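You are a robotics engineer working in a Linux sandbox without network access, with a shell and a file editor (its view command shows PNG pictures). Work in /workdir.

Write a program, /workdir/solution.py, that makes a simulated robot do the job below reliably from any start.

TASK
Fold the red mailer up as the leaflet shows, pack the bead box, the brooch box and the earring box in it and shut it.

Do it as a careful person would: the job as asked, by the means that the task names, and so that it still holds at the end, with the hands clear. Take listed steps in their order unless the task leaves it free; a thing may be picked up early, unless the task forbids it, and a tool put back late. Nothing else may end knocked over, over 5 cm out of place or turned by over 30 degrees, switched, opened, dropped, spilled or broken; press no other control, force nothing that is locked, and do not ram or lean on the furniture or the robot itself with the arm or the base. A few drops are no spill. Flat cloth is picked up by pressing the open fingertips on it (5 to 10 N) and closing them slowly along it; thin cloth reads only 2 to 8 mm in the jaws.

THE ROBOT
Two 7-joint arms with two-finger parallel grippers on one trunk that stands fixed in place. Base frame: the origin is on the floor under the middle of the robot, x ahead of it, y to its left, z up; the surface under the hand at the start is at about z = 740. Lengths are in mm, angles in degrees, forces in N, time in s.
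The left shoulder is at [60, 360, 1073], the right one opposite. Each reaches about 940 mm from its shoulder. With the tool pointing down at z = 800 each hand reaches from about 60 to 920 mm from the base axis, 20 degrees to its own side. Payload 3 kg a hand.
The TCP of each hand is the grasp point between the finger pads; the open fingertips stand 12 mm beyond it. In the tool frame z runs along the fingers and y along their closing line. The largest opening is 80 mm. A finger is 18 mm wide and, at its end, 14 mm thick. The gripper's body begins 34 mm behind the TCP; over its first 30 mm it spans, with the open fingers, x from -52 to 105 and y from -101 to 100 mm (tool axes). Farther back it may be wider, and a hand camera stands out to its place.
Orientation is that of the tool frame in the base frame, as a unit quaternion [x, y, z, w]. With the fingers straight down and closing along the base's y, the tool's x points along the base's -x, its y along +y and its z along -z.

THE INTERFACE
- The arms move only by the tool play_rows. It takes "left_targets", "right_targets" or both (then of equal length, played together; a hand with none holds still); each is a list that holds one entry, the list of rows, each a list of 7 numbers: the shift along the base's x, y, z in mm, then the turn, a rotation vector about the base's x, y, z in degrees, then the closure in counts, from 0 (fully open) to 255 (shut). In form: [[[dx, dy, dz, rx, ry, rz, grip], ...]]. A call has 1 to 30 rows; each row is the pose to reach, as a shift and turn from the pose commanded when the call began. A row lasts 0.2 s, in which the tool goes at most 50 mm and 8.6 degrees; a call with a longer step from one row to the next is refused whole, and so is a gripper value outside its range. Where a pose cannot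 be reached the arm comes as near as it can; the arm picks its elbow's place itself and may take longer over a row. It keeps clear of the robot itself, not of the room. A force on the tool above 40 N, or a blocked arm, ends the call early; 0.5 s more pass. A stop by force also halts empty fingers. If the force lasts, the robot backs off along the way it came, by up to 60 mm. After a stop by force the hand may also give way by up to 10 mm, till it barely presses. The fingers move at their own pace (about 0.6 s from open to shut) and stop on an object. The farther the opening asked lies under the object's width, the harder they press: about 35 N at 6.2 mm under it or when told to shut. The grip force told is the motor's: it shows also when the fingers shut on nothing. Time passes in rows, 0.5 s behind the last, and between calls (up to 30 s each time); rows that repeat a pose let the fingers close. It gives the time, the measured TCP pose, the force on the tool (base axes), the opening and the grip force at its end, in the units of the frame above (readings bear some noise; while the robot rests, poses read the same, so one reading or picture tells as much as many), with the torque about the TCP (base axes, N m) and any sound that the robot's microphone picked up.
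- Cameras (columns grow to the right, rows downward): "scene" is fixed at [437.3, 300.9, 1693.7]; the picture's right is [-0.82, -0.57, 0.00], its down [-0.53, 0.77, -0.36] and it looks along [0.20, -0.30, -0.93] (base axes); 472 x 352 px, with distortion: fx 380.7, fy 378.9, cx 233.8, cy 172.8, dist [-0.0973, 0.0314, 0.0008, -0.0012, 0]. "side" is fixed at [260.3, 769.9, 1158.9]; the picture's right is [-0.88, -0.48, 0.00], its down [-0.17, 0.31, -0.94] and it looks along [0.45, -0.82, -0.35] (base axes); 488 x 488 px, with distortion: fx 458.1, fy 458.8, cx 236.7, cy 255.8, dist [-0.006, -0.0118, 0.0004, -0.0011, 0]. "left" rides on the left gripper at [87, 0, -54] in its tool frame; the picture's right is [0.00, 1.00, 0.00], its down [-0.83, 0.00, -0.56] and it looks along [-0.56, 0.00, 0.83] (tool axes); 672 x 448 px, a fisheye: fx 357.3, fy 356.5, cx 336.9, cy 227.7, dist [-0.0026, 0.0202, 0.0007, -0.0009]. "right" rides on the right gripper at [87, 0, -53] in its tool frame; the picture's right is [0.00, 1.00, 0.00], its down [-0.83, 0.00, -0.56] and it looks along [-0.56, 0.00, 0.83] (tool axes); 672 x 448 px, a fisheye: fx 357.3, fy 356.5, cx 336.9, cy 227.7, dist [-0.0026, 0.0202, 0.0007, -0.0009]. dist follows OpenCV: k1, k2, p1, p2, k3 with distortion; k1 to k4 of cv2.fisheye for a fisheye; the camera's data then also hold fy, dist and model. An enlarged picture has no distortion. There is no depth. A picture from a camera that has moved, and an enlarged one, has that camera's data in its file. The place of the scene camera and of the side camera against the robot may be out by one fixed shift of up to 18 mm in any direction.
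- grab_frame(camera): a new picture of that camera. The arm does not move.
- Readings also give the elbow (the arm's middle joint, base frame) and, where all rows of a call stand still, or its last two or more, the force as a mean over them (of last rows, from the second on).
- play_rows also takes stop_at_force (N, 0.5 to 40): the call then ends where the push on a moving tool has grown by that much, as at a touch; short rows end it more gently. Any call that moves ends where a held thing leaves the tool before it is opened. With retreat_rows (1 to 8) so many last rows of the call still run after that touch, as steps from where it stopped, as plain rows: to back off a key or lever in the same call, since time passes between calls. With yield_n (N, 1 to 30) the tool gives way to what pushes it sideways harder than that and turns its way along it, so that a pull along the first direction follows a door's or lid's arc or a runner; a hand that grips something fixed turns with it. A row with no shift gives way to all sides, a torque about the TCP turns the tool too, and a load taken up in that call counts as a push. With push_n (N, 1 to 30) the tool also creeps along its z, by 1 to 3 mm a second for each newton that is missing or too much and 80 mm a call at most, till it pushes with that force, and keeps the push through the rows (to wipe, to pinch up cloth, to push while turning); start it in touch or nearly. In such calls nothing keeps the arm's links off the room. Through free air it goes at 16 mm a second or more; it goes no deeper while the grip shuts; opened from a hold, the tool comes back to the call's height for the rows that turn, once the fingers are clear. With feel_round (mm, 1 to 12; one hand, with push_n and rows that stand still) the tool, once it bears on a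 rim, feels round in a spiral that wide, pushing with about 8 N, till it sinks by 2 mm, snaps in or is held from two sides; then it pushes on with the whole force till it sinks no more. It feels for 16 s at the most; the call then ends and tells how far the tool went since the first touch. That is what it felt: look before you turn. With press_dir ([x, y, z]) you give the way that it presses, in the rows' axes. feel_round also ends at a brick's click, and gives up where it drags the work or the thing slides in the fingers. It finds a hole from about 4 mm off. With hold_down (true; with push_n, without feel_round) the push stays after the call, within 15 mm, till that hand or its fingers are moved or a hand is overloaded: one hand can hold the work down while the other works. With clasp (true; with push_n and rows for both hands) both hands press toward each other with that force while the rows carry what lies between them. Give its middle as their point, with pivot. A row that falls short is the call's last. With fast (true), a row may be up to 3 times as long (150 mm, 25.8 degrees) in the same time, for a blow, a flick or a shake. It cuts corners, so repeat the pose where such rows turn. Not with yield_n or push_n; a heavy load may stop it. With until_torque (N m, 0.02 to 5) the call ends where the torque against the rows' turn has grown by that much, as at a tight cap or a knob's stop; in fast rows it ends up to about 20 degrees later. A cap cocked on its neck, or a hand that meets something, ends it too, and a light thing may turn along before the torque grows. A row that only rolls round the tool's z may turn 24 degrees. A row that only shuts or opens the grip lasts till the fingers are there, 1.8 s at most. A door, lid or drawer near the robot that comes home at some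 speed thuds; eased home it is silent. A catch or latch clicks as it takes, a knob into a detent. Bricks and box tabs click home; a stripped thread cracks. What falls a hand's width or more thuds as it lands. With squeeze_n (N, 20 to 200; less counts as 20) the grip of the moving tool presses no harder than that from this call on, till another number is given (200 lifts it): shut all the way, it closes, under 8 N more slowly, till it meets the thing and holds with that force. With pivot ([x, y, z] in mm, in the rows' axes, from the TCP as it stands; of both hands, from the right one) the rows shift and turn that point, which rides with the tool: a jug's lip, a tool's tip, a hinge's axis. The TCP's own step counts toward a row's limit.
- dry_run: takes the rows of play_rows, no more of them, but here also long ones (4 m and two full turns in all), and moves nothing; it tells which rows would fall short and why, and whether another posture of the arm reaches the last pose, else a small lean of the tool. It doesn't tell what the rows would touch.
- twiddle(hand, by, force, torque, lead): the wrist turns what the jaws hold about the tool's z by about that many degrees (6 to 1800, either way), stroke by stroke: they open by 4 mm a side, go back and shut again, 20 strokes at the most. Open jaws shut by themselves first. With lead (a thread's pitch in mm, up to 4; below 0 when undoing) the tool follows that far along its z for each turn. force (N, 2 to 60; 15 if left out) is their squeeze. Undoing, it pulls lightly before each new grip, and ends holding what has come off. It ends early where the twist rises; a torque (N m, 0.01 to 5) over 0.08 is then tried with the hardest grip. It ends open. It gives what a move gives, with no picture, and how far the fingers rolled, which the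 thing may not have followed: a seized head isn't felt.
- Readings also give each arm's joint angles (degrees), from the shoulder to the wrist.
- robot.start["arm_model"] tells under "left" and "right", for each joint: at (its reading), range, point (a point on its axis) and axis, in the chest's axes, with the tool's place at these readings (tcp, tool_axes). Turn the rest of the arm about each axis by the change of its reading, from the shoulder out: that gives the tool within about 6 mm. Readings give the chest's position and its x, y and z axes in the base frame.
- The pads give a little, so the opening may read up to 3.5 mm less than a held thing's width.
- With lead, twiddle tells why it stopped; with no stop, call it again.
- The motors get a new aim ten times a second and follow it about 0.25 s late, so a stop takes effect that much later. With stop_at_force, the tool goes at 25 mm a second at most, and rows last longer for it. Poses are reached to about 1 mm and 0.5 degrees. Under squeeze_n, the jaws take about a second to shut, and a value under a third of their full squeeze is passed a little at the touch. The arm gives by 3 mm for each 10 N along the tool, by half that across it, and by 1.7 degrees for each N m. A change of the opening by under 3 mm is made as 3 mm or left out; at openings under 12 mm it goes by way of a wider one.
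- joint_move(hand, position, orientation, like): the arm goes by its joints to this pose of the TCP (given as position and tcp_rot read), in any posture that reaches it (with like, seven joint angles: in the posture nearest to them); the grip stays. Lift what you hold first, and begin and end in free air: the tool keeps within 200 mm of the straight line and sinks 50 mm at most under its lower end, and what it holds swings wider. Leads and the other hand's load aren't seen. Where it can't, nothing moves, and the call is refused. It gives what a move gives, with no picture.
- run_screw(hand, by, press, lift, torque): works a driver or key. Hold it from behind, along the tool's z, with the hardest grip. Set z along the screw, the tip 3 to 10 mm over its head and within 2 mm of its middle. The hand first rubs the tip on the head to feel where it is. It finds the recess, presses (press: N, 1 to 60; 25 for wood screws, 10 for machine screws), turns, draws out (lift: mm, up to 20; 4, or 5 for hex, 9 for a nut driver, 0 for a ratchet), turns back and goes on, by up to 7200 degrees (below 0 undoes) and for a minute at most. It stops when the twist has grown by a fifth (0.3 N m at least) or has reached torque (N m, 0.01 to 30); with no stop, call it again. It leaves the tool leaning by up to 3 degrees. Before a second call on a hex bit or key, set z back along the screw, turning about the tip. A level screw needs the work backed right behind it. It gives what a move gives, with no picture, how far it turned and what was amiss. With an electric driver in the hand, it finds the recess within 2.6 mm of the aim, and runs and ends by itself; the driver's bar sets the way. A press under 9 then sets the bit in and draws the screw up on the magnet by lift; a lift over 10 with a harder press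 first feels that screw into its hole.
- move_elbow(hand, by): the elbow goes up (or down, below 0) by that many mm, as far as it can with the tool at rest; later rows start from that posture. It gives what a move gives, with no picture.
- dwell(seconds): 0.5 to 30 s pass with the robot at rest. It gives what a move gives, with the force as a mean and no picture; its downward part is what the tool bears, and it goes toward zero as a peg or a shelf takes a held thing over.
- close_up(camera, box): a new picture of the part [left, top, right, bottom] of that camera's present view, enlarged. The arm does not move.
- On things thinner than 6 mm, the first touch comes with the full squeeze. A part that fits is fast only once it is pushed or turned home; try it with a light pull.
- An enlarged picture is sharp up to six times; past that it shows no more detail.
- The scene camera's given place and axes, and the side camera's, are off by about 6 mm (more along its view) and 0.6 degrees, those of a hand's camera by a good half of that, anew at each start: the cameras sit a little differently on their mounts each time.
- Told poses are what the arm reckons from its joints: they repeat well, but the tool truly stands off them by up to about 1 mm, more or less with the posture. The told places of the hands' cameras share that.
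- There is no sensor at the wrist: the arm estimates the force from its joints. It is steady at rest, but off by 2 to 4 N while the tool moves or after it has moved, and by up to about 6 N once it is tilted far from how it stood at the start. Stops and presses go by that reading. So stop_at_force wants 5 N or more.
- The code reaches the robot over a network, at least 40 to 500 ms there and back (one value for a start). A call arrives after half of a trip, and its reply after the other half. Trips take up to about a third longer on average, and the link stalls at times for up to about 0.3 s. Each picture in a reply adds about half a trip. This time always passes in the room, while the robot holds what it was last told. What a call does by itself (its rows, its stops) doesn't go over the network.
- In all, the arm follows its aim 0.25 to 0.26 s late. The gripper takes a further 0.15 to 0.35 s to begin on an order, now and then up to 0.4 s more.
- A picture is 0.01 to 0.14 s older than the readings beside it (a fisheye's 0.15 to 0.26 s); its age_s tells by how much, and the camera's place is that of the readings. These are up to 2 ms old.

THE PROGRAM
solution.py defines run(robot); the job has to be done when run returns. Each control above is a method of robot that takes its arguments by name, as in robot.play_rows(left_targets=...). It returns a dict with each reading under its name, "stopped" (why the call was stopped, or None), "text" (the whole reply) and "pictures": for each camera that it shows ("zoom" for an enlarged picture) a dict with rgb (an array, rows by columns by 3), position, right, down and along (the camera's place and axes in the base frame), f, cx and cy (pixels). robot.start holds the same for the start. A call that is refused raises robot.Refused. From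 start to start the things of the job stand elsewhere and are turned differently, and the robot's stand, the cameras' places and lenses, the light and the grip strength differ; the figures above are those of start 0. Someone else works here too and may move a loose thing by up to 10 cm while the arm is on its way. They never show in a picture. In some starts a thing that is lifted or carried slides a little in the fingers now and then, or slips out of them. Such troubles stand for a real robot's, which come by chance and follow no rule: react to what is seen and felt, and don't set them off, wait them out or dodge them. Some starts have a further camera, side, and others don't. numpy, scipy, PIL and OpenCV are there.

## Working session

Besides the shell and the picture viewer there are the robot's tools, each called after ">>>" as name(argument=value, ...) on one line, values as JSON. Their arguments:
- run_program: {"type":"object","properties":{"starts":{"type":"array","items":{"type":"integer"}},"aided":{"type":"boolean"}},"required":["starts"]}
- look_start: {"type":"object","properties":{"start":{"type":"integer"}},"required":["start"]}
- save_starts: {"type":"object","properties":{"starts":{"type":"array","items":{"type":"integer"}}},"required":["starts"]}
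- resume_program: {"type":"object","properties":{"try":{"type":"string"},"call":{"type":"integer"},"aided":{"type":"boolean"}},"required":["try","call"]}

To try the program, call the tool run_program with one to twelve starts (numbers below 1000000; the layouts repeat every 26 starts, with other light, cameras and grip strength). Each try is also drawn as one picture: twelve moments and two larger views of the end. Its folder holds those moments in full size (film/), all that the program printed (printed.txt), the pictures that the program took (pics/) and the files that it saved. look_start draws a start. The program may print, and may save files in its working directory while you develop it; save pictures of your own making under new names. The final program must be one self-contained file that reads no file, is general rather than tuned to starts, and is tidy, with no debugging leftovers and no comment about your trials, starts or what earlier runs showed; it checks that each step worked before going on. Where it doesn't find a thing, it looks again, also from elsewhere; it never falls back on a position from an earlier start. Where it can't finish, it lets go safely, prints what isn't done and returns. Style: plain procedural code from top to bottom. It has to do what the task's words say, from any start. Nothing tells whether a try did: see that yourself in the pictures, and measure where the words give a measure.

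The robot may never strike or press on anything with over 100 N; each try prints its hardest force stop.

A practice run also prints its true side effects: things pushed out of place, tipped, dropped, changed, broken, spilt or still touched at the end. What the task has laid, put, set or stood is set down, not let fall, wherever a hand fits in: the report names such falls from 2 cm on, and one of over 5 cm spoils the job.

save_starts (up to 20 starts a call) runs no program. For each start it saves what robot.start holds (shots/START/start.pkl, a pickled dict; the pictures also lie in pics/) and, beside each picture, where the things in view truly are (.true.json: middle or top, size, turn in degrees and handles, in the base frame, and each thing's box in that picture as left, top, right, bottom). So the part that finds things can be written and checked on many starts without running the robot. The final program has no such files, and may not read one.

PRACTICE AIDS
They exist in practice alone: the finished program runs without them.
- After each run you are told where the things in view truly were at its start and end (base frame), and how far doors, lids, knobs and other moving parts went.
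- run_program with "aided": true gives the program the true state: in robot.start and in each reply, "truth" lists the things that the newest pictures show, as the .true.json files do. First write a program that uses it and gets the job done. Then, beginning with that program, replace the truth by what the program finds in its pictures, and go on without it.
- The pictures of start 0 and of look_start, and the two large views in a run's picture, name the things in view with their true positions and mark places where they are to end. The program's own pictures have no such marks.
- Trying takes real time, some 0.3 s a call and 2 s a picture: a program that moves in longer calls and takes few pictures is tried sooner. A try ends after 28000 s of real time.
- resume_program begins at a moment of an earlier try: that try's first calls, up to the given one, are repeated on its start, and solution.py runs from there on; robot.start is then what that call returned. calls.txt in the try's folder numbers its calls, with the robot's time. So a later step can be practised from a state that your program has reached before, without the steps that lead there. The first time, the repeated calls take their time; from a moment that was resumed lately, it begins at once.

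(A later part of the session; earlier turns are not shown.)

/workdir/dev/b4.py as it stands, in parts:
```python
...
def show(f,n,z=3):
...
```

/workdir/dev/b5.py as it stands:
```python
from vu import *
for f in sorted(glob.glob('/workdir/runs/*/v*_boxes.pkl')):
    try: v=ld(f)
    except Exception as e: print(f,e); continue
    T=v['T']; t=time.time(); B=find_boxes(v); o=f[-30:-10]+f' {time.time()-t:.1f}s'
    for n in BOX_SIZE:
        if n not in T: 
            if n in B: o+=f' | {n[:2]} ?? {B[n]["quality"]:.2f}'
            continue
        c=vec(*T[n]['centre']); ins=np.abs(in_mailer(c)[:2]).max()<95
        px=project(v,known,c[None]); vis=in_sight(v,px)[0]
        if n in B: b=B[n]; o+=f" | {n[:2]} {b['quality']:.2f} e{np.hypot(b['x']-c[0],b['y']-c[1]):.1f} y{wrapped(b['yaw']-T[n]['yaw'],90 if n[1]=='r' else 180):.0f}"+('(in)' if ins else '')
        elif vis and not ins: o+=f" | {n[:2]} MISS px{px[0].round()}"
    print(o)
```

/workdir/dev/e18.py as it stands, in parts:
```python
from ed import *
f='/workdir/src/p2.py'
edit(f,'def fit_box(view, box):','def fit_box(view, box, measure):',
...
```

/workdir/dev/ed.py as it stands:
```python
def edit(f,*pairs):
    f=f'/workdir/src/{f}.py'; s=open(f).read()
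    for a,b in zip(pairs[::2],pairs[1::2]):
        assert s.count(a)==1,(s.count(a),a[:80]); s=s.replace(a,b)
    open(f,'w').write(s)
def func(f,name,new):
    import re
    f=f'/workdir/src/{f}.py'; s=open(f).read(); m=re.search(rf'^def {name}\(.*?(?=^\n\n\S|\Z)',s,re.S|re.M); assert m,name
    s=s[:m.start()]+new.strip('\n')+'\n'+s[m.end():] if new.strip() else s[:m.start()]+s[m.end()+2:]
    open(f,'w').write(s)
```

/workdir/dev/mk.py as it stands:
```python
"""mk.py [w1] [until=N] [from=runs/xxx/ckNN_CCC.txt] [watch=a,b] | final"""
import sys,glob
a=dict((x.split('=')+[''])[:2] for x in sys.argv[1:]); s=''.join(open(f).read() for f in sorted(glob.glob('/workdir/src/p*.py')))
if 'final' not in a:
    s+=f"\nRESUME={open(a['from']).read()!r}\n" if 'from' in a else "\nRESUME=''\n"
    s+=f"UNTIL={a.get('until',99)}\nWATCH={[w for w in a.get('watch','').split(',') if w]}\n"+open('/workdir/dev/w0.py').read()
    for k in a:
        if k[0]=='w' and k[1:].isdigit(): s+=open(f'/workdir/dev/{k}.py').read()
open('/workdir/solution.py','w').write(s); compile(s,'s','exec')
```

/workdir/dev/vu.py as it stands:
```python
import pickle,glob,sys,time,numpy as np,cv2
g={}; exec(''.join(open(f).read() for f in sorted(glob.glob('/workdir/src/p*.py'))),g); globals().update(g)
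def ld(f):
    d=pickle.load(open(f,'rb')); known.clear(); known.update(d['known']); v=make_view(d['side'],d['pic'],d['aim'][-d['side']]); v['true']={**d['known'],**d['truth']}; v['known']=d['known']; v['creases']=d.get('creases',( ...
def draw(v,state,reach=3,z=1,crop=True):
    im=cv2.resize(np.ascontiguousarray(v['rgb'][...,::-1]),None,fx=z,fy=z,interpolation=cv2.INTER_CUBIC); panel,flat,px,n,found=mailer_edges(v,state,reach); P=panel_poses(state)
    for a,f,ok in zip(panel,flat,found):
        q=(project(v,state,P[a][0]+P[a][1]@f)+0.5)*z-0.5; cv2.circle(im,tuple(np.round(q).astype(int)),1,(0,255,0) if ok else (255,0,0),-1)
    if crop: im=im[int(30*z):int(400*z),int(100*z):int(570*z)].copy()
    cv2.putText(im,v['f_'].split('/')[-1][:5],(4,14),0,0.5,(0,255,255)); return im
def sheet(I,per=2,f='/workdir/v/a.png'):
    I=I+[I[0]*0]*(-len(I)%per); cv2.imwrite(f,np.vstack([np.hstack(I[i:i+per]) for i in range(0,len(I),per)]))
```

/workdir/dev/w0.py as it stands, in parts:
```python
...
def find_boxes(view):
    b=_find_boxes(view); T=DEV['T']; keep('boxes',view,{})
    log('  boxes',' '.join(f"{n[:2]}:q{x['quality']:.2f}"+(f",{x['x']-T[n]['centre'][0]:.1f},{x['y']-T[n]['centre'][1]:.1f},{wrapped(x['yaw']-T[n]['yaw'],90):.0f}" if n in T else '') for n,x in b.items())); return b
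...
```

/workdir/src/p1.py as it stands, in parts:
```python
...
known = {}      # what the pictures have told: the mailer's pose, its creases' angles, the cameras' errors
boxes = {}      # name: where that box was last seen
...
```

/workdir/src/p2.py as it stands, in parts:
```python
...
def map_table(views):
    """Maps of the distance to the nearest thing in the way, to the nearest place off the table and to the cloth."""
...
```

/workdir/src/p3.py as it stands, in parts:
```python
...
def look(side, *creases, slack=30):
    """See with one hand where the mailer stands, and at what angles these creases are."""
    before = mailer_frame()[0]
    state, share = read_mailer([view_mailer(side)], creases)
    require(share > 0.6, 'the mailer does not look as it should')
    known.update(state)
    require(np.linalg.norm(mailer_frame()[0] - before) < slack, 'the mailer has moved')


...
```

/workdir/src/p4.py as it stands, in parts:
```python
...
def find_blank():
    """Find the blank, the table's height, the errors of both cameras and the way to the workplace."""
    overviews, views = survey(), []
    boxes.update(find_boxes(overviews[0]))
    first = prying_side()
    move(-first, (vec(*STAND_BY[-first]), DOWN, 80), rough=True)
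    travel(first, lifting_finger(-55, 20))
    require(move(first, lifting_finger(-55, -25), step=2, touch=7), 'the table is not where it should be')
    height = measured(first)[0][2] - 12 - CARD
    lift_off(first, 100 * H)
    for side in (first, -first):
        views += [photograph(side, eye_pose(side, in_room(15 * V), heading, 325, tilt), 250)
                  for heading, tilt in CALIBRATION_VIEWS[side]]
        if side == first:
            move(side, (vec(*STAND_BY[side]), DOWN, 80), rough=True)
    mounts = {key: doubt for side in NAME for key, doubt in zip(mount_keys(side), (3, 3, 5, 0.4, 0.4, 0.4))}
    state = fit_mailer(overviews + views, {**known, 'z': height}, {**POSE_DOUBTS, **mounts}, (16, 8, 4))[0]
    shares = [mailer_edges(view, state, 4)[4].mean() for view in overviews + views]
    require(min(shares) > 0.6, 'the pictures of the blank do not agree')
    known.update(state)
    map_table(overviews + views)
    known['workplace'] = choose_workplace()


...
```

```bash
cd /workdir/dev; sed -i "s#f='/workdir/src/p2.py'#f='p2'#" e18.py; python e18.py; python b5.py | awk '{print}' | grep -E "start76|start39|start65|MISS|\?\?|0\.[67]"
```

```text
ns/030_start35/v0296 1.5s | ea 1.00 e0.2 y-1 | br 0.92 e0.6 y0
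ns/030_start35/v0317 0.6s | br 0.98 e0.8 y-0
ns/030_start50/v0292 2.6s | be 1.00 e2.2 y-1 | ea 0.98 e3.3 y0 | br 0.72 e2.3 y-0
ns/030_start50/v0311 0.9s | ea 1.00 e0.7 y0 | br 0.95 e0.9 y0
ns/030_start50/v0330 0.7s | ea 0.97 e0.6 y0 | br 1.00 e0.3 y-1
ns/031_start39/v0004 2.6s | be MISS px[257. 334.] | ea MISS px[332. 295.] | br MISS px[292. 316.]
ns/032_start65/v0004 1.7s | be 0.75 e6.7 y-1 | ea 0.84 e7.0 y-0 | br 0.88 e6.3 y1
ns/032_start76/v0004 2.2s | be 0.98 e8.3 y1 | ea 0.94 e11.1 y2 | br 0.98 e8.6 y1
ns/032_start76/v0265 2.5s | be 1.00 e0.3 y-1 | ea 0.98 e2.9 y1 | br 0.69 e0.8 y0
ns/032_start76/v0267 2.0s | be 0.97 e1.4 y-0 | ea 0.79 e1.5 y0 | br 0.80 e1.1 y-0
ns/032_start76/v0283 1.1s | ea 1.00 e1.7 y0 | br 0.95 e1.0 y-0
ns/032_start76/v0285 2.1s | ea 1.00 e2.8 y1 | br 0.98 e1.2 y0
ns/032_start76/v0301 0.7s | ea 1.00 e0.8 y0
ns/032_start76/v0304 0.8s | ea 1.00 e2.7 y0
ns/032_start76/v0314 0.8s | ea 1.00 e2.6 y0
ns/032_start76/v0332 1.8s | ea 1.00 e1.8 y0
ns/032_start76/v0334 0.7s | ea 1.00 e2.8 y0
ns/032_start76/v0349 1.9s | ea 1.00 e1.8 y0
ns/032_start76/v0351 0.8s | ea 1.00 e2.7 y0
```

```bash
cd /workdir/dev; cat > b6.py <<'E'
from b4 import *
R='/workdir/runs/'
L=[(R+'030_start50/v0292_boxes.pkl','brooch box'),(R+'032_start76/v0265_boxes.pkl','brooch box'),(R+'031_start39/v0004_boxes.pkl','earring box')]
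cv2.imwrite('/workdir/v/a.png',np.vstack([show(*l) for l in L]))
E
python b6.py
```

```text
(no output)
```

View /workdir/v/a.png

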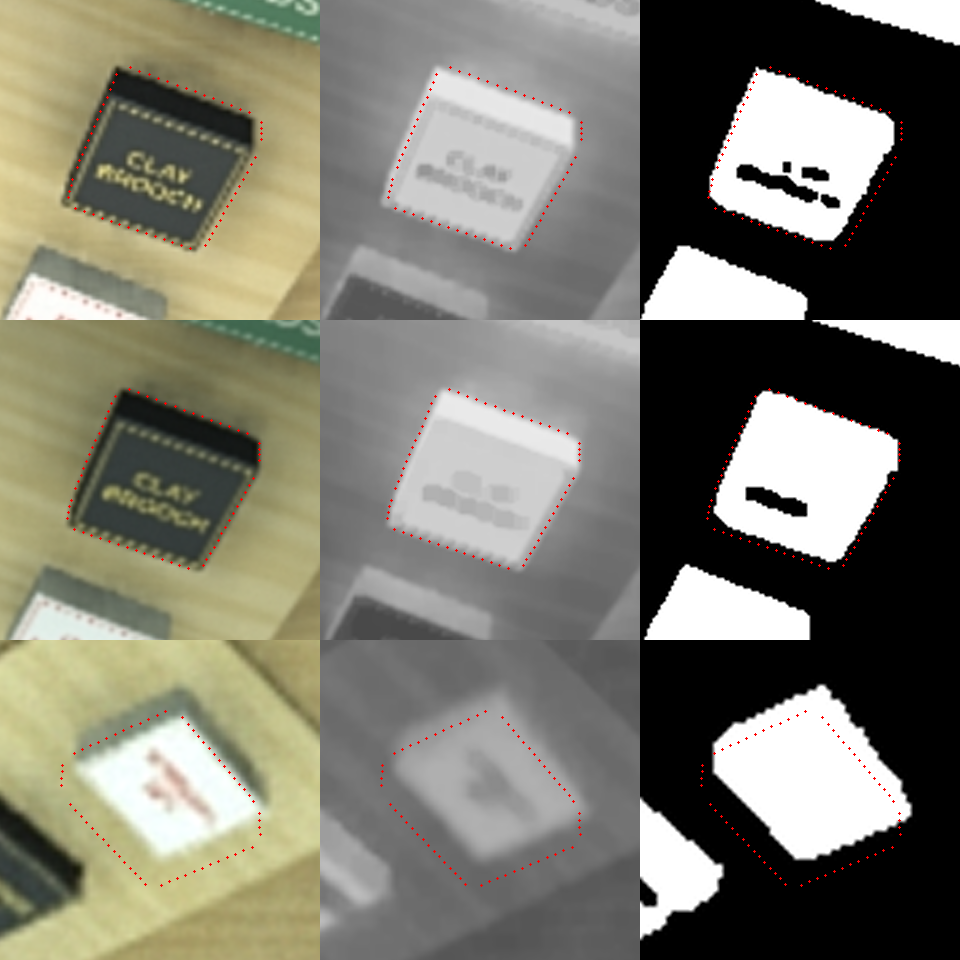

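```bash
cd /workdir/dev; cat > e19.py <<'E'
from ed import *
edit('p4',"    boxes.update(find_boxes(overviews[0]))\n","",
"    known.update(state)\n    map_table(","    known.update(state)\n    boxes.update(find_boxes(overviews[0]))\n    map_table(")
E
python e19.py; cat go.sh; cat w0.py; cat w2.py; (time python loc.py 0 10) 2>&1 | tail -30
```

```text
cd /workdir/dev; python mk.py "$@" watch=pry_front_up,carry_to_workplace,raise_back,overfold_back,overfold_front,fold_ears,raise_flap,nudge_back_wall,roll_flap,set_box_in,crease_tuck,fold_wing,lead_tuck_in,press_lid_home; grep -c . ../solution.py; date


# ================================================================ dev wrapper
import pickle, zlib, base64, sys, time
def log(*a):
    with open('log.txt','a') as f: print(*a,file=f)
def tname(n): return {'front':'front wall','back':'back wall','tuck':'tuck flap'}.get(n,re.sub(r'(left|right) wall$',r'\1 outer wall',n).replace(' wing',' lid wing'))
AB={'front':'F','back':'B','lid':'lid','tuck':'tuck'}
for _s,_S in(('left','L'),('right','R')):
    for _n,_k in(('front ear','fe'),('back ear','be'),('wall','o'),('wall top','t'),('inner wall','i'),('wing','w')): AB[_s+' '+_n]=_S+_k
LIMIT=(700,1080)
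DEV={'calls':0,'T':{},'n':0,'cams':{}}
class Proxy:
    def __init__(s,r): s.r=r; s.start=r.start; s.Refused=r.Refused
    def __getattr__(s,name):
        def call(**k):
            DEV['calls']+=1
            if not DEV.get('over') and (DEV['calls']>LIMIT[0] or latest.get('clock',0)>LIMIT[1]): DEV['over']=1; log('GUARD'); raise StopIteration
            try: r=getattr(s.r,name)(**k)
            except s.r.Refused as e: log('  REFUSED',name,str(e)[:200]); raise
            if 'truth' in r: DEV['T']={t['name'].replace('red mailer ',''):t for t in r['truth']}
            extra=[l for l in r['text'].split('\n') if not l.startswith(('clock','left_','right_','chest','left joints','right joints','stops so far'))]
            if name=='play_rows' and extra and 'as much as was asked' not in extra[0]:
                f=sys._getframe(2); log(f"  ! c{DEV['calls']} t{r['clock']:.0f} {f.f_code.co_name}<{f.f_back.f_code.co_name}",' '.join(extra)[:200])
            return r
        return call
def true_state():
    T=DEV['T']; m=T.get('red mailer'); s={n:T[tname(n)]['now'] for n in CREASES if tname(n) in T}
    if m is None: return s
    src=[[0,0]]; dst=[m['centre'][:2]]
    for n,p in(('front wall',(0,-51.5)),('back wall',(0,51.5)),('left outer wall',(-88.3,0)),('right outer wall',(88.3,0))):
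        if n in T: src.append(p); dst.append(T[n]['pivot'][:2])
    src=np.array(src,float); dst=np.array(dst,float); a=src-src.mean(0); b=dst-dst.mean(0); yaw=m['yaw']
    if len(src)>=4: yaw+=np.clip(wrapped(np.degrees(np.arctan2((a[:,0]*b[:,1]-a[:,1]*b[:,0]).sum(),(a*b).sum()))-yaw),-0.5,0.5)
    c=dst.mean(0)-turn(H,yaw)[:2,:2]@src.mean(0); return dict(s,x=c[0],y=c[1],yaw=yaw)
def describe(s):
    o=''
    if 'x' in s: d=in_mailer(vec(s['x'],s['y'],0)); o=f"M{d[0]:.1f},{d[1]:.1f},{wrapped(s['yaw']-known['yaw']):.1f} "
    return o+' '.join(f"{AB[n]}={s[n]:.0f}" for n in CREASES if abs(s.get(n,0))>3.5)
def snap():
    if 'truth' not in robot.start: return {}
    if not DEV['cams']: DEV['cams']=robot.grab_frame(camera='scene')['pictures']['scene']
    c=DEV['cams']; d=in_room(vec(0,20,40))-c['position']; z=d@c['along']; x,y=c['cx']+c['f']*(d@c['right'])/z,c['cy']+c['f']*(d@c['down'])/z; r=c['f']*200/z; h,w=c['rgb'].shape[:2]
    robot.close_up(camera='scene',box=[int(max(0,x-r)),int(max(0,y-r)),int(min(w,x+r)),int(min(h,y+r))]); return true_state()
def st(tag): log(f"  {tag} c{DEV['calls']} t{latest['clock']:.0f}",describe(snap()))
def keep(tag,view,truth,**more):
    DEV['n']+=1; pic={k:view[k] for k in('rgb','position','right','down','along','f','fy','cx','cy','dist')}
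    pickle.dump(dict(pic=pic,side=view['side'],truth=truth,T=DEV['T'],known={k:v for k,v in known.items() if not k.startswith('to ')},aim=dict(aim),**more),open(f"v{DEV['calls']:04d}_{tag}.pkl",'wb'))
def checkpoint(i):
    k=dict(known)
    k.update({n:np.int16(np.clip(m,-999,999)) for n,m in k.items() if n.startswith('to ')})
    open(f"ck{i:02d}_{DEV['calls']}.txt",'w').write(base64.b64encode(zlib.compress(pickle.dumps((i,DEV['calls'],k,dict(aim),dict(boxes))))).decode())
_achieve,_begin,_run,_find_boxes,_area_inside,_find_blank=achieve,begin,run,find_boxes,area_inside,find_blank
def begin(r):
    _begin(r) if not RESUME else None
    if RESUME:
        global robot
        robot=r; latest.update(r.start,**{'busy hand':LEFT}); DEV['from'],DEV['calls'],k,a,b=pickle.loads(zlib.decompress(base64.b64decode(RESUME)))
        k.update({n:np.float32(m) for n,m in k.items() if n.startswith('to ')})
        known.update(k); aim.update(a); boxes.update(b)
        if 'left_position' not in latest or 'right_position' not in latest: wait(0.5)
def achieve(step,*arguments):
    i=DEV['step']=DEV.get('step',-1)+1
    if i<DEV.get('from',0): return True
    if i>=UNTIL: raise StopIteration
    checkpoint(i); log(f"{i} {step.__name__} {arguments} c{DEV['calls']} t{latest.get('clock',0):.0f}")
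    def logged(*a):
        try: step(*a)
        except Trouble as t:
            log('  TROUBLE',t); st('trouble'); DEV['tr',i]=DEV.get(('tr',i),0)+1
            if DEV['tr',i]>=(1 if i==1 and known['to cloth'][under_blank()].min()<25 else 3): log('GUARD'); raise StopIteration
            raise
    return _achieve(logged,*arguments)
def find_boxes(view):
    b=_find_boxes(view); T=DEV['T']; keep('boxes',view,{})
    log('  boxes',' '.join(f"{n[:2]}:q{x['quality']:.2f}"+(f",{x['x']-T[n]['centre'][0]:.1f},{x['y']-T[n]['centre'][1]:.1f},{wrapped(x['yaw']-T[n]['yaw'],90):.0f}" if n in T else '') for n,x in b.items())); return b
def area_inside():
    a=_area_inside(); T=DEV['T']; log('  area',a,' '.join(f"{n[:2]}:{np.round(in_mailer(vec(*T[n]['centre'])),1).tolist()}y{wrapped(T[n]['yaw']-known['yaw'],180):.0f}" for n in BOX_SIZE if n in T),describe(true_state())); return a
def find_blank():
    _find_blank(); st('blank'); log('  z',round(known['z'],1),'at',np.round([known['x'],known['y'],known['yaw']]),'work',known['workplace'],'mounts',np.round([known[k] for s in NAME for k in mount_keys(s)],1).tolist())
def watched(f):
    def g(*a,**k):
        r=f(*a,**k); st(f.__name__); return r
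    return g
for _n in WATCH: globals()[_n]=watched(globals()[_n])
def run(r):
    try: _run(Proxy(r))
    except StopIteration: checkpoint(DEV['step'])
    except Exception:
        import traceback; log(traceback.format_exc())
    st('end'); log('cpu',round(time.process_time()))
# live vision, logged against the truth
RESCUE=True
_read_mailer,_recover=read_mailer,recover
def read_mailer(views,creases):
    t=true_state(); T=DEV['T']; t={**snap(),**t}; DEV['T']={**DEV['T'],**T}
    for v in views: keep('look' if len(views)==1 else 'two'+NAME[v['side']],v,t,creases=creases)
    s,share=_read_mailer(views,creases)
    log(f"  look {''.join(NAME[v['side']][0] for v in views)} {','.join(AB[n] for n in creases[:4])} c{DEV['calls']} t{latest['clock']:.0f}",describe(t or s))
    e=(vec(s['x']-t['x'],s['y']-t['y'],0))@turn(H,s['yaw']) if 'x' in t else None
    log(f"       saw {share:.2f}",f"err {e[0]:.1f},{e[1]:.1f},{wrapped(s['yaw']-t['yaw']):.1f}" if e is not None else '',' '.join(f"{AB[n]}={s[n]:.0f}/{t[n]:.0f}" for n in CREASES if n in t and abs(s[n]-t[n])>3.5))
    if e is not None and RESCUE and (np.linalg.norm(e)>5 or abs(wrapped(s['yaw']-t['yaw']))>2.5 or share<0.6 or any(abs(s[n]-t[n])>(9 if 'ear' not in n else 20) for n in set(creases)|{'back','front','lid'} if n in t)):
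        log('  VISION WRONG'); return {**s,**t},0.9
    return s,share
def recover():
    log('  recover')
    try: _recover()
    except Trouble as t: log('  TROUBLE in recover',t); raise
def reading(side): return f"{np.round(in_mailer(measured(side)[0]+12*measured(side)[1][:,2]),1).tolist()} F{np.round(force(side)).astype(int).tolist()} w{opening(side):.1f} g{latest[NAME[side]+'_grasp_force']:.0f}"
_press_down,_pin_cloth,_carry,_seat=press_down,pin_cloth,carry_to_workplace,seat_tab
def press_down(side,pose,give,load,unloaded):
    c=DEV['calls']
    try: _press_down(side,pose,give,load,unloaded)
    finally: log(f"  press {NAME[side]} load {load} unl {unloaded:.0f} n{DEV['calls']-c}",reading(side))
def carry_to_workplace(side):
    log('  route',choose_route()[[7,-1]].round().tolist(),'spot',spot_on_cloth()); _carry(side); log('  carried',reading(side),reading(-side))
def seat_tab(side):
    c=DEV['calls']; global move; m=move
    def logged(side,*a,**k):
        r=m(side,*a,**k); log('    seat',reading(side),'CLICK' if sounds else '',describe({k:v for k,v in true_state().items() if k in('back','front') or k.startswith(NAME[side])}) if sounds else ''); return r
    move=logged
    try: return _seat(side)
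    finally: move=m; st('seat')
   ! astride seat_tab hands near 9 ('body', 'blk')
   ! astride seat_tab hands near 8 ('body', 'blk') hit {'left wall top/left body': 15.0}
   ! astride seat_tab hands near 8 ('body', 'blk') hit {'left wall top/left body': 10.4}
   ! astride seat_tab hands near 10 ('body', 'blk')
   ! astride seat_tab hands near 17 ('body', 'blk') hit {'left wall top/left body': 0.4}
   ! astride seat_tab click left hands near 21 ('body', 'blk')
   ! astride seat_tab hands near 23 ('body', 'blk')
   ! astride seat_tab hands near 22 ('body', 'blk') hit {'left wall top/left body': 12.0}
   ! build_side_wall <module> hands near 23 ('body', 'blk')
  look left wall t419 M[5, 1, 1] y-95 F=88 B=85 Lfe=89 Lbe=89 Lo=90 Lt=90 Li=90 Rfe=89 Rbe=89 Ro=90 Rt=90 Ri=90
pack_box('bead box')
   [[-45.8, -4.8, 10.7], [-385.7, -96.7, 8.0], [-470.4, -96.8, 8.0]]
pack_box('brooch box')
   [[-45.4, -2.9, 10.7], [40.4, -4.7, 10.7], [-469.2, -102.4, 8.0]]
pack_box('earring box')
   [[-46.4, -2.0, 10.7], [39.3, -1.9, 10.7], [-5.2, -5.0, 10.7]]
prepare_lid()
  look  t524 M[-2, 10, 1] y-88 F=86 B=84 Lfe=89 Lbe=89 Lo=90 Lt=90 Li=90 Rfe=89 Rbe=89 Ro=90 Rt=90 Ri=90
  look  t536 M[0, 0, 1] y-88 F=90 B=84 Lfe=89 Lbe=89 Lo=90 Lt=90 Li=90 Rfe=89 Rbe=89 Ro=89 Rt=90 Ri=90
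   ! fold_wing prepare_lid hit {'lid/right body': 1.7, 'right lid wing/right body': 0.3}
   ! fold_wing prepare_lid hit {'right lid wing/right body': 1.1, 'lid/right body': 1.1}
  look tuck,left wing t586 M[1, 0, 1] y-88 F=90 B=85 tuck=42 Lfe=89 Lbe=89 Lo=90 Lt=90 Li=90 Lw=89 Rfe=89 Rbe=89 Ro=90 Rt=90 Ri=90
shut_mailer()
  look lid t606 M[-1, 1, 1] y-88 F=87 B=85 tuck=42 Lfe=89 Lbe=89 Lo=90 Lt=91 Li=89 Lw=89 Rfe=89 Rbe=89 Ro=90 Rt=90 Ri=90
  look right wing t639 M[0, 0, 1] y-88 F=86 B=84 tuck=42 Lfe=89 Lbe=89 Lo=89 Lt=92 Li=89 Lw=89 Rfe=89 Rbe=89 Ro=90 Rt=90 Ri=90 Rw=89
  look lid t674 M[-1, 3, 1] y-87 F=84 B=91 lid=88 tuck=91 Lfe=89 Lbe=89 Lo=90 Lt=90 Li=90 Lw=89 Rfe=89 Rbe=89 Ro=90 Rt=90 Ri=90 Rw=89

real	6m4.461s
user	5m49.378s
sys	0m0.316s
```

```bash
cd /workdir/dev; sh go.sh w2
```

```text
1360
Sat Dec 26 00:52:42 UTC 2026
```

>>> run_program(starts=[91,102,88,81], aided=true)

```text
start 91: the program ran to its end; ended at 1082 s after 508 calls; force stops 0; side effects: bead box is still touched; picture: runs/033_start91/film.png
truly, at the start (base frame, mm): red mailer middle [679.0, -242.0, 741.0], turned -121.0 degrees; bead box middle [846.0, 38.0, 754.0], turned -138.0 degrees; red mailer inside top [683.0, -244.0, 743.0], turned -121.0 degrees; brooch box middle [799.0, 101.0, 754.0], turned -143.0 degrees; earring box middle [752.0, 163.0, 754.0], turned -148.0 degrees; red mailer right front ear middle [554.0, -293.0, 741.0], turned to -0.0 degrees (shut 90.0, open 0.0); red mailer right wall top middle [600.0, -375.0, 741.0], turned to -0.0 degrees (shut 90.0, open 0.0); red mailer right outer wall middle [618.0, -345.0, 741.0], turned to -0.0 degrees (shut 90.0, open 0.0); red mailer right inner wall middle [583.0, -405.0, 741.0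], turned to -0.0 degrees (shut 90.0, open 0.0); red mailer front wall middle [608.0, -200.0, 741.0], turned to 0.0 degrees (shut 90.0, open 0.0); red mailer right back ear middle [694.0, -376.0, 741.0], turned to 0.0 degrees (shut 90.0, open 0.0); narrow plywood board middle [799.0, 101.0, 743.0], turned -143.0 degrees; green clay slug middle [652.0, 445.0, 752.0], turned -90.0 degrees; yellow clay slug middle [708.0, 445.0, 752.0], turned -90.0 degrees; red mailer back wall middle [751.0, -285.0, 741.0], turned to -0.0 degrees (shut 90.0, open 0.0); red mailer left front ear middle [664.0, -108.0, 741.0], turned to -0.0 degrees (shut 90.0, open 0.0)
truly, at the end (base frame, mm): red mailer middle [627.0, -184.0, 741.0], turned -94.0 degrees; bead box middle [620.0, 134.0, 768.0], turned -139.0 degrees; red mailer inside top [631.0, -184.0, 743.0], turned -94.0 degrees; brooch box middle [799.0, 101.0, 754.0], turned -143.0 degrees; earring box middle [752.0, 163.0, 754.0], turned -148.0 degrees; narrow plywood board middle [799.0, 101.0, 743.0], turned -143.0 degrees; red mailer right lid wing middle [672.0, -287.0, 854.0], turned to 0.4 degrees (shut 90.0, open 0.0); red mailer left outer wall middle [633.0, -95.0, 773.0], turned to 89.6 degrees (shut 90.0, open 0.0); red mailer right wall top middle [621.0, -269.0, 805.0], turned to 82.7 degrees (shut 90.0, open 0.0); red mailer left front ear middle [604.0, -97.0, 772.0], turned to 89.4 degrees (shut 90.0, open 0.0); red mailer left wall top middle [633.0, -99.0, 804.0], turned to 91.5 degrees (shut 90.0, open 0.0); red mailer left inner wall middle [632.0, -103.0, 774.0], turned to 87.8 degrees (shut 90.0, open 0.0); red mailer left back ear middle [662.0, -101.0, 772.0], turned to 89.4 degrees (shut 90.0, open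 0.0); red mailer left lid wing middle [685.0, -87.0, 854.0], turned to 1.2 degrees (shut 90.0, open 0.0); red mailer right outer wall middle [621.0, -272.0, 773.0], turned to 89.6 degrees (shut 90.0, open 0.0); red mailer right front ear middle [592.0, -267.0, 772.0], turned to 89.4 degrees (shut 90.0, open 0.0)
truly, parts that move: red mailer right front ear turns from 90 (shut) to 0 (open) degrees: -0 at the start, -10.1 to 131.8 on the way, 89.4 at the end; red mailer right wall top turns from 90 (shut) to 0 (open) degrees: -0 at the start, -0.5 to 83 on the way, 82.7 at the end; red mailer right outer wall turns from 90 (shut) to 0 (open) degrees: -0 at the start, -1 to 90.4 on the way, 89.6 at the end; red mailer right inner wall turns from 90 (shut) to 0 (open) degrees: -0 at the start, -0 to 118.4 on the way, 96.6 at the end; red mailer front wall turns from 90 (shut) to 0 (open) degrees: 0 at the start, 0 to 141.4 on the way, 90 at the end; red mailer right back ear turns from 90 (shut) to 0 (open) degrees: 0 at the start, -16.6 to 133.7 on the way, 89.4 at the end; red mailer back wall turns from 90 (shut) to 0 (open) degrees: -0 at the start, -0 to 143.7 on the way, 89.4 at the end; red mailer left front ear turns from 90 (shut) to 0 (open) degrees: -0 at the start, -10.1 to 136.7 on the way, 89.4 at the end
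Trouble: the right wall did not lock.
Trouble: the right wall did not lock.

start 102: the program ran to its end; ended at 1081 s after 547 calls; force stops 2, the hardest at 40 N; side effects: none; picture: runs/033_start102/film.png
truly, at the start (base frame, mm): red mailer middle [682.0, -206.0, 741.0], turned -129.0 degrees; bead box middle [711.0, 175.0, 754.0], turned 62.0 degrees; red mailer inside top [685.0, -208.0, 743.0], turned -129.0 degrees; brooch box middle [776.0, 132.0, 754.0], turned 57.0 degrees; earring box middle [841.0, 90.0, 754.0], turned 52.0 degrees; red mailer right front ear middle [551.0, -239.0, 741.0], turned to -0.0 degrees (shut 90.0, open 0.0); red mailer front wall middle [617.0, -154.0, 741.0], turned to 0.0 degrees (shut 90.0, open 0.0); red mailer right outer wall middle [607.0, -300.0, 741.0], turned to -0.0 degrees (shut 90.0, open 0.0); red mailer right wall top middle [585.0, -327.0, 741.0], turned to -0.0 degrees (shut 90.0, open 0.0); red mailer right inner wall middle [564.0, -353.0, 741.0], turned to -0.0 degrees (shut 90.0, open 0.0); red mailer left front ear middle [685.0, -71.0, 741.0], turned to -0.0 degrees (shut 90.0, open 0.0); red mailer right back ear middle [678.0, -341.0, 741.0], turned to 0.0 degrees (shut 90.0, open 0.0); narrow plywood board middle [776.0, 132.0, 743.0], turned 57.0 degrees; red mailer back wall middle [747.0, -258.0, 741.0], turned to -0.0 degrees (shut 90.0, open 0.0); red mailer left outer wall middle [756.0, -112.0, 741.0], turned to -0.0 degrees (shut 90.0, open 0.0); red mailer left wall top middle [778.0, -85.0, 741.0], turned to -0.0 degrees (shut 90.0, open 0.0)
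truly, at the end (base frame, mm): red mailer middle [638.0, -180.0, 741.0], turned -96.0 degrees; bead box middle [636.0, -134.0, 751.0], turned -5.0 degrees; red mailer inside top [642.0, -181.0, 743.0], turned -96.0 degrees; brooch box middle [631.0, -222.0, 751.0], turned 85.0 degrees; earring box middle [635.0, -175.0, 751.0], turned -5.0 degrees; green clay slug middle [652.0, 495.0, 752.0], turned -90.0 degrees; purple clay slug middle [652.0, 550.0, 752.0], turned -90.0 degrees; yellow clay slug middle [708.0, 495.0, 752.0], turned -90.0 degrees; red mailer right wall top middle [629.0, -265.0, 805.0], turned to 89.1 degrees (shut 90.0, open 0.0); white glazed tile middle [680.0, 550.0, 743.0], turned -90.0 degrees; red mailer right lid wing middle [627.0, -254.0, 816.0], turned to 97.8 degrees (shut 90.0, open 0.0)
truly, parts that move: red mailer right front ear turns from 90 (shut) to 0 (open) degrees: -0 at the start, -7.3 to 129.9 on the way, 89.5 at the end; red mailer front wall turns from 90 (shut) to 0 (open) degrees: 0 at the start, 0 to 140.1 on the way, 90.9 at the end; red mailer right outer wall turns from 90 (shut) to 0 (open) degrees: -0 at the start, -1 to 90.4 on the way, 89.6 at the end; red mailer right wall top turns from 90 (shut) to 0 (open) degrees: -0 at the start, -0.5 to 92 on the way, 89.1 at the end; red mailer right inner wall turns from 90 (shut) to 0 (open) degrees: -0 at the start, -0.1 to 111.8 on the way, 90.2 at the end; red mailer left front ear turns from 90 (shut) to 0 (open) degrees: -0 at the start, -7.3 to 131.4 on the way, 89.5 at the end; red mailer right back ear turns from 90 (shut) to 0 (open) degrees: 0 at the start, -16.9 to 133.3 on the way, 89.5 at the end; red mailer back wall turns from 90 (shut) to 0 (open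) degrees: -0 at the start, -0 to 143.9 on the way, 91.2 at the end
Trouble: the right wall did not lock.
Trouble: the lid does not stay shut.

start 88: the program ran to its end; ended at 1084 s after 521 calls; force stops 0; side effects: none; picture: runs/033_start88/film.png
truly, at the start (base frame, mm): red mailer middle [616.0, -139.0, 741.0], turned -35.0 degrees; bead box middle [698.0, 197.0, 754.0], turned -76.0 degrees; red mailer inside top [618.0, -135.0, 743.0], turned -35.0 degrees; brooch box middle [621.0, 184.0, 754.0], turned -80.0 degrees; earring box middle [544.0, 171.0, 754.0], turned -85.0 degrees; red mailer left front ear middle [481.0, -143.0, 741.0], turned to -0.0 degrees (shut 90.0, open 0.0); red mailer front wall middle [568.0, -206.0, 741.0], turned to 0.0 degrees (shut 90.0, open 0.0); red mailer left outer wall middle [517.0, -70.0, 741.0], turned to -0.0 degrees (shut 90.0, open 0.0); red mailer left wall top middle [489.0, -50.0, 741.0], turned to -0.0 degrees (shut 90.0, open 0.0); red mailer right front ear middle [657.0, -267.0, 741.0], turned to -0.0 degrees (shut 90.0, open 0.0); red mailer left inner wall middle [461.0, -30.0, 741.0], turned to -0.0 degrees (shut 90.0, open 0.0); red mailer left back ear middle [575.0, -10.0, 741.0], turned to 0.0 degrees (shut 90.0, open 0.0); red mailer right outer wall middle [714.0, -208.0, 741.0], turned to -0.0 degrees (shut 90.0, open 0.0); red mailer back wall middle [663.0, -71.0, 741.0], turned to -0.0 degrees (shut 90.0, open 0.0); narrow plywood board middle [621.0, 184.0, 743.0], turned -80.0 degrees; red mailer right wall top middle [742.0, -228.0, 741.0], turned to 0.0 degrees (shut 90.0, open 0.0)
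truly, at the end (base frame, mm): red mailer middle [581.0, -153.0, 741.0], turned -88.0 degrees; bead box middle [574.0, -106.0, 751.0], turned 2.0 degrees; red mailer inside top [585.0, -153.0, 743.0], turned -88.0 degrees; brooch box middle [579.0, -194.0, 751.0], turned -88.0 degrees; earring box middle [574.0, -146.0, 751.0], turned 2.0 degrees; red mailer lid middle [581.0, -153.0, 804.0], turned to 89.9 degrees (shut 90.0, open 0.0); red mailer tuck flap middle [532.0, -155.0, 775.0], turned to 89.7 degrees (shut 90.0, open 0.0); red mailer front wall middle [529.0, -155.0, 773.0], turned to 89.6 degrees (shut 90.0, open 0.0); red mailer left wall top middle [578.0, -68.0, 804.0], turned to 94.4 degrees (shut 90.0, open 0.0); red mailer right wall top middle [583.0, -238.0, 805.0], turned to 88.9 degrees (shut 90.0, open 0.0); red mailer left lid wing middle [579.0, -79.0, 781.0], turned to 98.2 degrees (shut 90.0, open 0.0); red mailer right lid wing middle [584.0, -228.0, 781.0], turned to 94.5 degrees (shut 90.0, open 0.0); red mailer left front ear middle [549.0, -69.0, 772.0], turned to 89.4 degrees (shut 90.0, open 0.0); red mailer left inner wall middle [578.0, -72.0, 773.0], turned to 84.9 degrees (shut 90.0, open 0.0); red mailer back wall middle [632.0, -151.0, 773.0], turned to 90.7 degrees (shut 90.0, open 0.0); red mailer right inner wall middle [583.0, -234.0, 774.0], turned to 90.4 degrees (shut 90.0, open 0.0)
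truly, parts that move: red mailer left front ear turns from 90 (shut) to 0 (open) degrees: -0 at the start, -7.9 to 136.8 on the way, 89.4 at the end; red mailer front wall turns from 90 (shut) to 0 (open) degrees: 0 at the start, 0 to 140.3 on the way, 89.6 at the end; red mailer left outer wall turns from 90 (shut) to 0 (open) degrees: -0 at the start, -1.1 to 90.4 on the way, 89.6 at the end; red mailer left wall top turns from 90 (shut) to 0 (open) degrees: -0 at the start, -0.6 to 99.5 on the way, 94.4 at the end; red mailer right front ear turns from 90 (shut) to 0 (open) degrees: -0 at the start, -7.9 to 133 on the way, 89.4 at the end; red mailer left inner wall turns from 90 (shut) to 0 (open) degrees: -0 at the start, -0 to 105.1 on the way, 84.9 at the end; red mailer left back ear turns from 90 (shut) to 0 (open) degrees: 0 at the start, -17.3 to 134.6 on the way, 89.5 at the end; red mailer right outer wall turns from 90 (shut) to 0 (open) degrees: -0 at the start, -1.2 to 90.4 on the way, 89.6 at the end
Trouble: the right wing does not stay in.
Trouble: the lid does not stay shut.

start 81: the program ran to its end; ended at 941 s after 440 calls; force stops 0; side effects: none; picture: runs/033_start81/film.png
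truly, at the start (base frame, mm): red mailer middle [574.0, -182.0, 741.0], turned -70.0 degrees; bead box middle [588.0, 165.0, 754.0], turned 138.0 degrees; red mailer inside top [578.0, -181.0, 743.0], turned -70.0 degrees; brooch box middle [645.0, 218.0, 754.0], turned 133.0 degrees; earring box middle [702.0, 272.0, 754.0], turned 129.0 degrees; red mailer right front ear middle [535.0, -311.0, 741.0], turned to -0.0 degrees (shut 90.0, open 0.0); red mailer front wall middle [497.0, -211.0, 741.0], turned to 0.0 degrees (shut 90.0, open 0.0); red mailer right outer wall middle [616.0, -295.0, 741.0], turned to -0.0 degrees (shut 90.0, open 0.0); narrow plywood board middle [645.0, 218.0, 743.0], turned 133.0 degrees; red mailer right wall top middle [628.0, -327.0, 741.0], turned to -0.0 degrees (shut 90.0, open 0.0); red mailer right inner wall middle [639.0, -359.0, 741.0], turned to -0.0 degrees (shut 90.0, open 0.0); red mailer right back ear middle [688.0, -255.0, 741.0], turned to 0.0 degrees (shut 90.0, open 0.0); red mailer back wall middle [652.0, -153.0, 741.0], turned to -0.0 degrees (shut 90.0, open 0.0); red mailer left front ear middle [461.0, -109.0, 741.0], turned to -0.0 degrees (shut 90.0, open 0.0); red mailer left outer wall middle [533.0, -69.0, 741.0], turned to -0.0 degrees (shut 90.0, open 0.0); green clay slug middle [552.0, 545.0, 752.0], turned -90.0 degrees
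truly, at the end (base frame, mm): red mailer middle [574.0, -184.0, 741.0], turned -96.0 degrees; bead box middle [575.0, -139.0, 751.0], turned 174.0 degrees; red mailer inside top [578.0, -185.0, 743.0], turned -96.0 degrees; brooch box middle [566.0, -225.0, 751.0], turned 85.0 degrees; earring box middle [572.0, -178.0, 751.0], turned 175.0 degrees; red mailer right wall top middle [566.0, -269.0, 805.0], turned to 88.1 degrees (shut 90.0, open 0.0); red mailer left wall top middle [583.0, -99.0, 804.0], turned to 94.9 degrees (shut 90.0, open 0.0); red mailer right outer wall middle [565.0, -272.0, 773.0], turned to 89.6 degrees (shut 90.0, open 0.0); red mailer left outer wall middle [583.0, -96.0, 773.0], turned to 89.6 degrees (shut 90.0, open 0.0); red mailer right front ear middle [536.0, -266.0, 772.0], turned to 89.4 degrees (shut 90.0, open 0.0); red mailer right inner wall middle [566.0, -265.0, 774.0], turned to 91.2 degrees (shut 90.0, open 0.0); red mailer right lid wing middle [567.0, -258.0, 782.0], turned to 97.4 degrees (shut 90.0, open 0.0); red mailer left front ear middle [554.0, -97.0, 772.0], turned to 89.4 degrees (shut 90.0, open 0.0); red mailer left lid wing middle [582.0, -110.0, 782.0], turned to 95.1 degrees (shut 90.0, open 0.0); red mailer left inner wall middle [582.0, -103.0, 773.0], turned to 84.5 degrees (shut 90.0, open 0.0); red mailer right back ear middle [594.0, -272.0, 771.0], turned to 89.5 degrees (shut 90.0, open 0.0)
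truly, parts that move: red mailer right front ear turns from 90 (shut) to 0 (open) degrees: -0 at the start, -11.5 to 132.2 on the way, 89.4 at the end; red mailer front wall turns from 90 (shut) to 0 (open) degrees: 0 at the start, 0 to 142 on the way, 89.3 at the end; red mailer right outer wall turns from 90 (shut) to 0 (open) degrees: -0 at the start, -1.3 to 90.4 on the way, 89.6 at the end; red mailer right wall top turns from 90 (shut) to 0 (open) degrees: -0 at the start, -0.5 to 91.1 on the way, 88.1 at the end; red mailer right inner wall turns from 90 (shut) to 0 (open) degrees: -0 at the start, -0 to 111.2 on the way, 91.2 at the end; red mailer right back ear turns from 90 (shut) to 0 (open) degrees: 0 at the start, -12.3 to 133.7 on the way, 89.5 at the end; red mailer back wall turns from 90 (shut) to 0 (open) degrees: -0 at the start, -0 to 142.1 on the way, 91.1 at the end; red mailer left front ear turns from 90 (shut) to 0 (open) degrees: -0 at the start, -11.5 to 134.6 on the way, 89.4 at the end
The mailer is folded, packed and shut.
```

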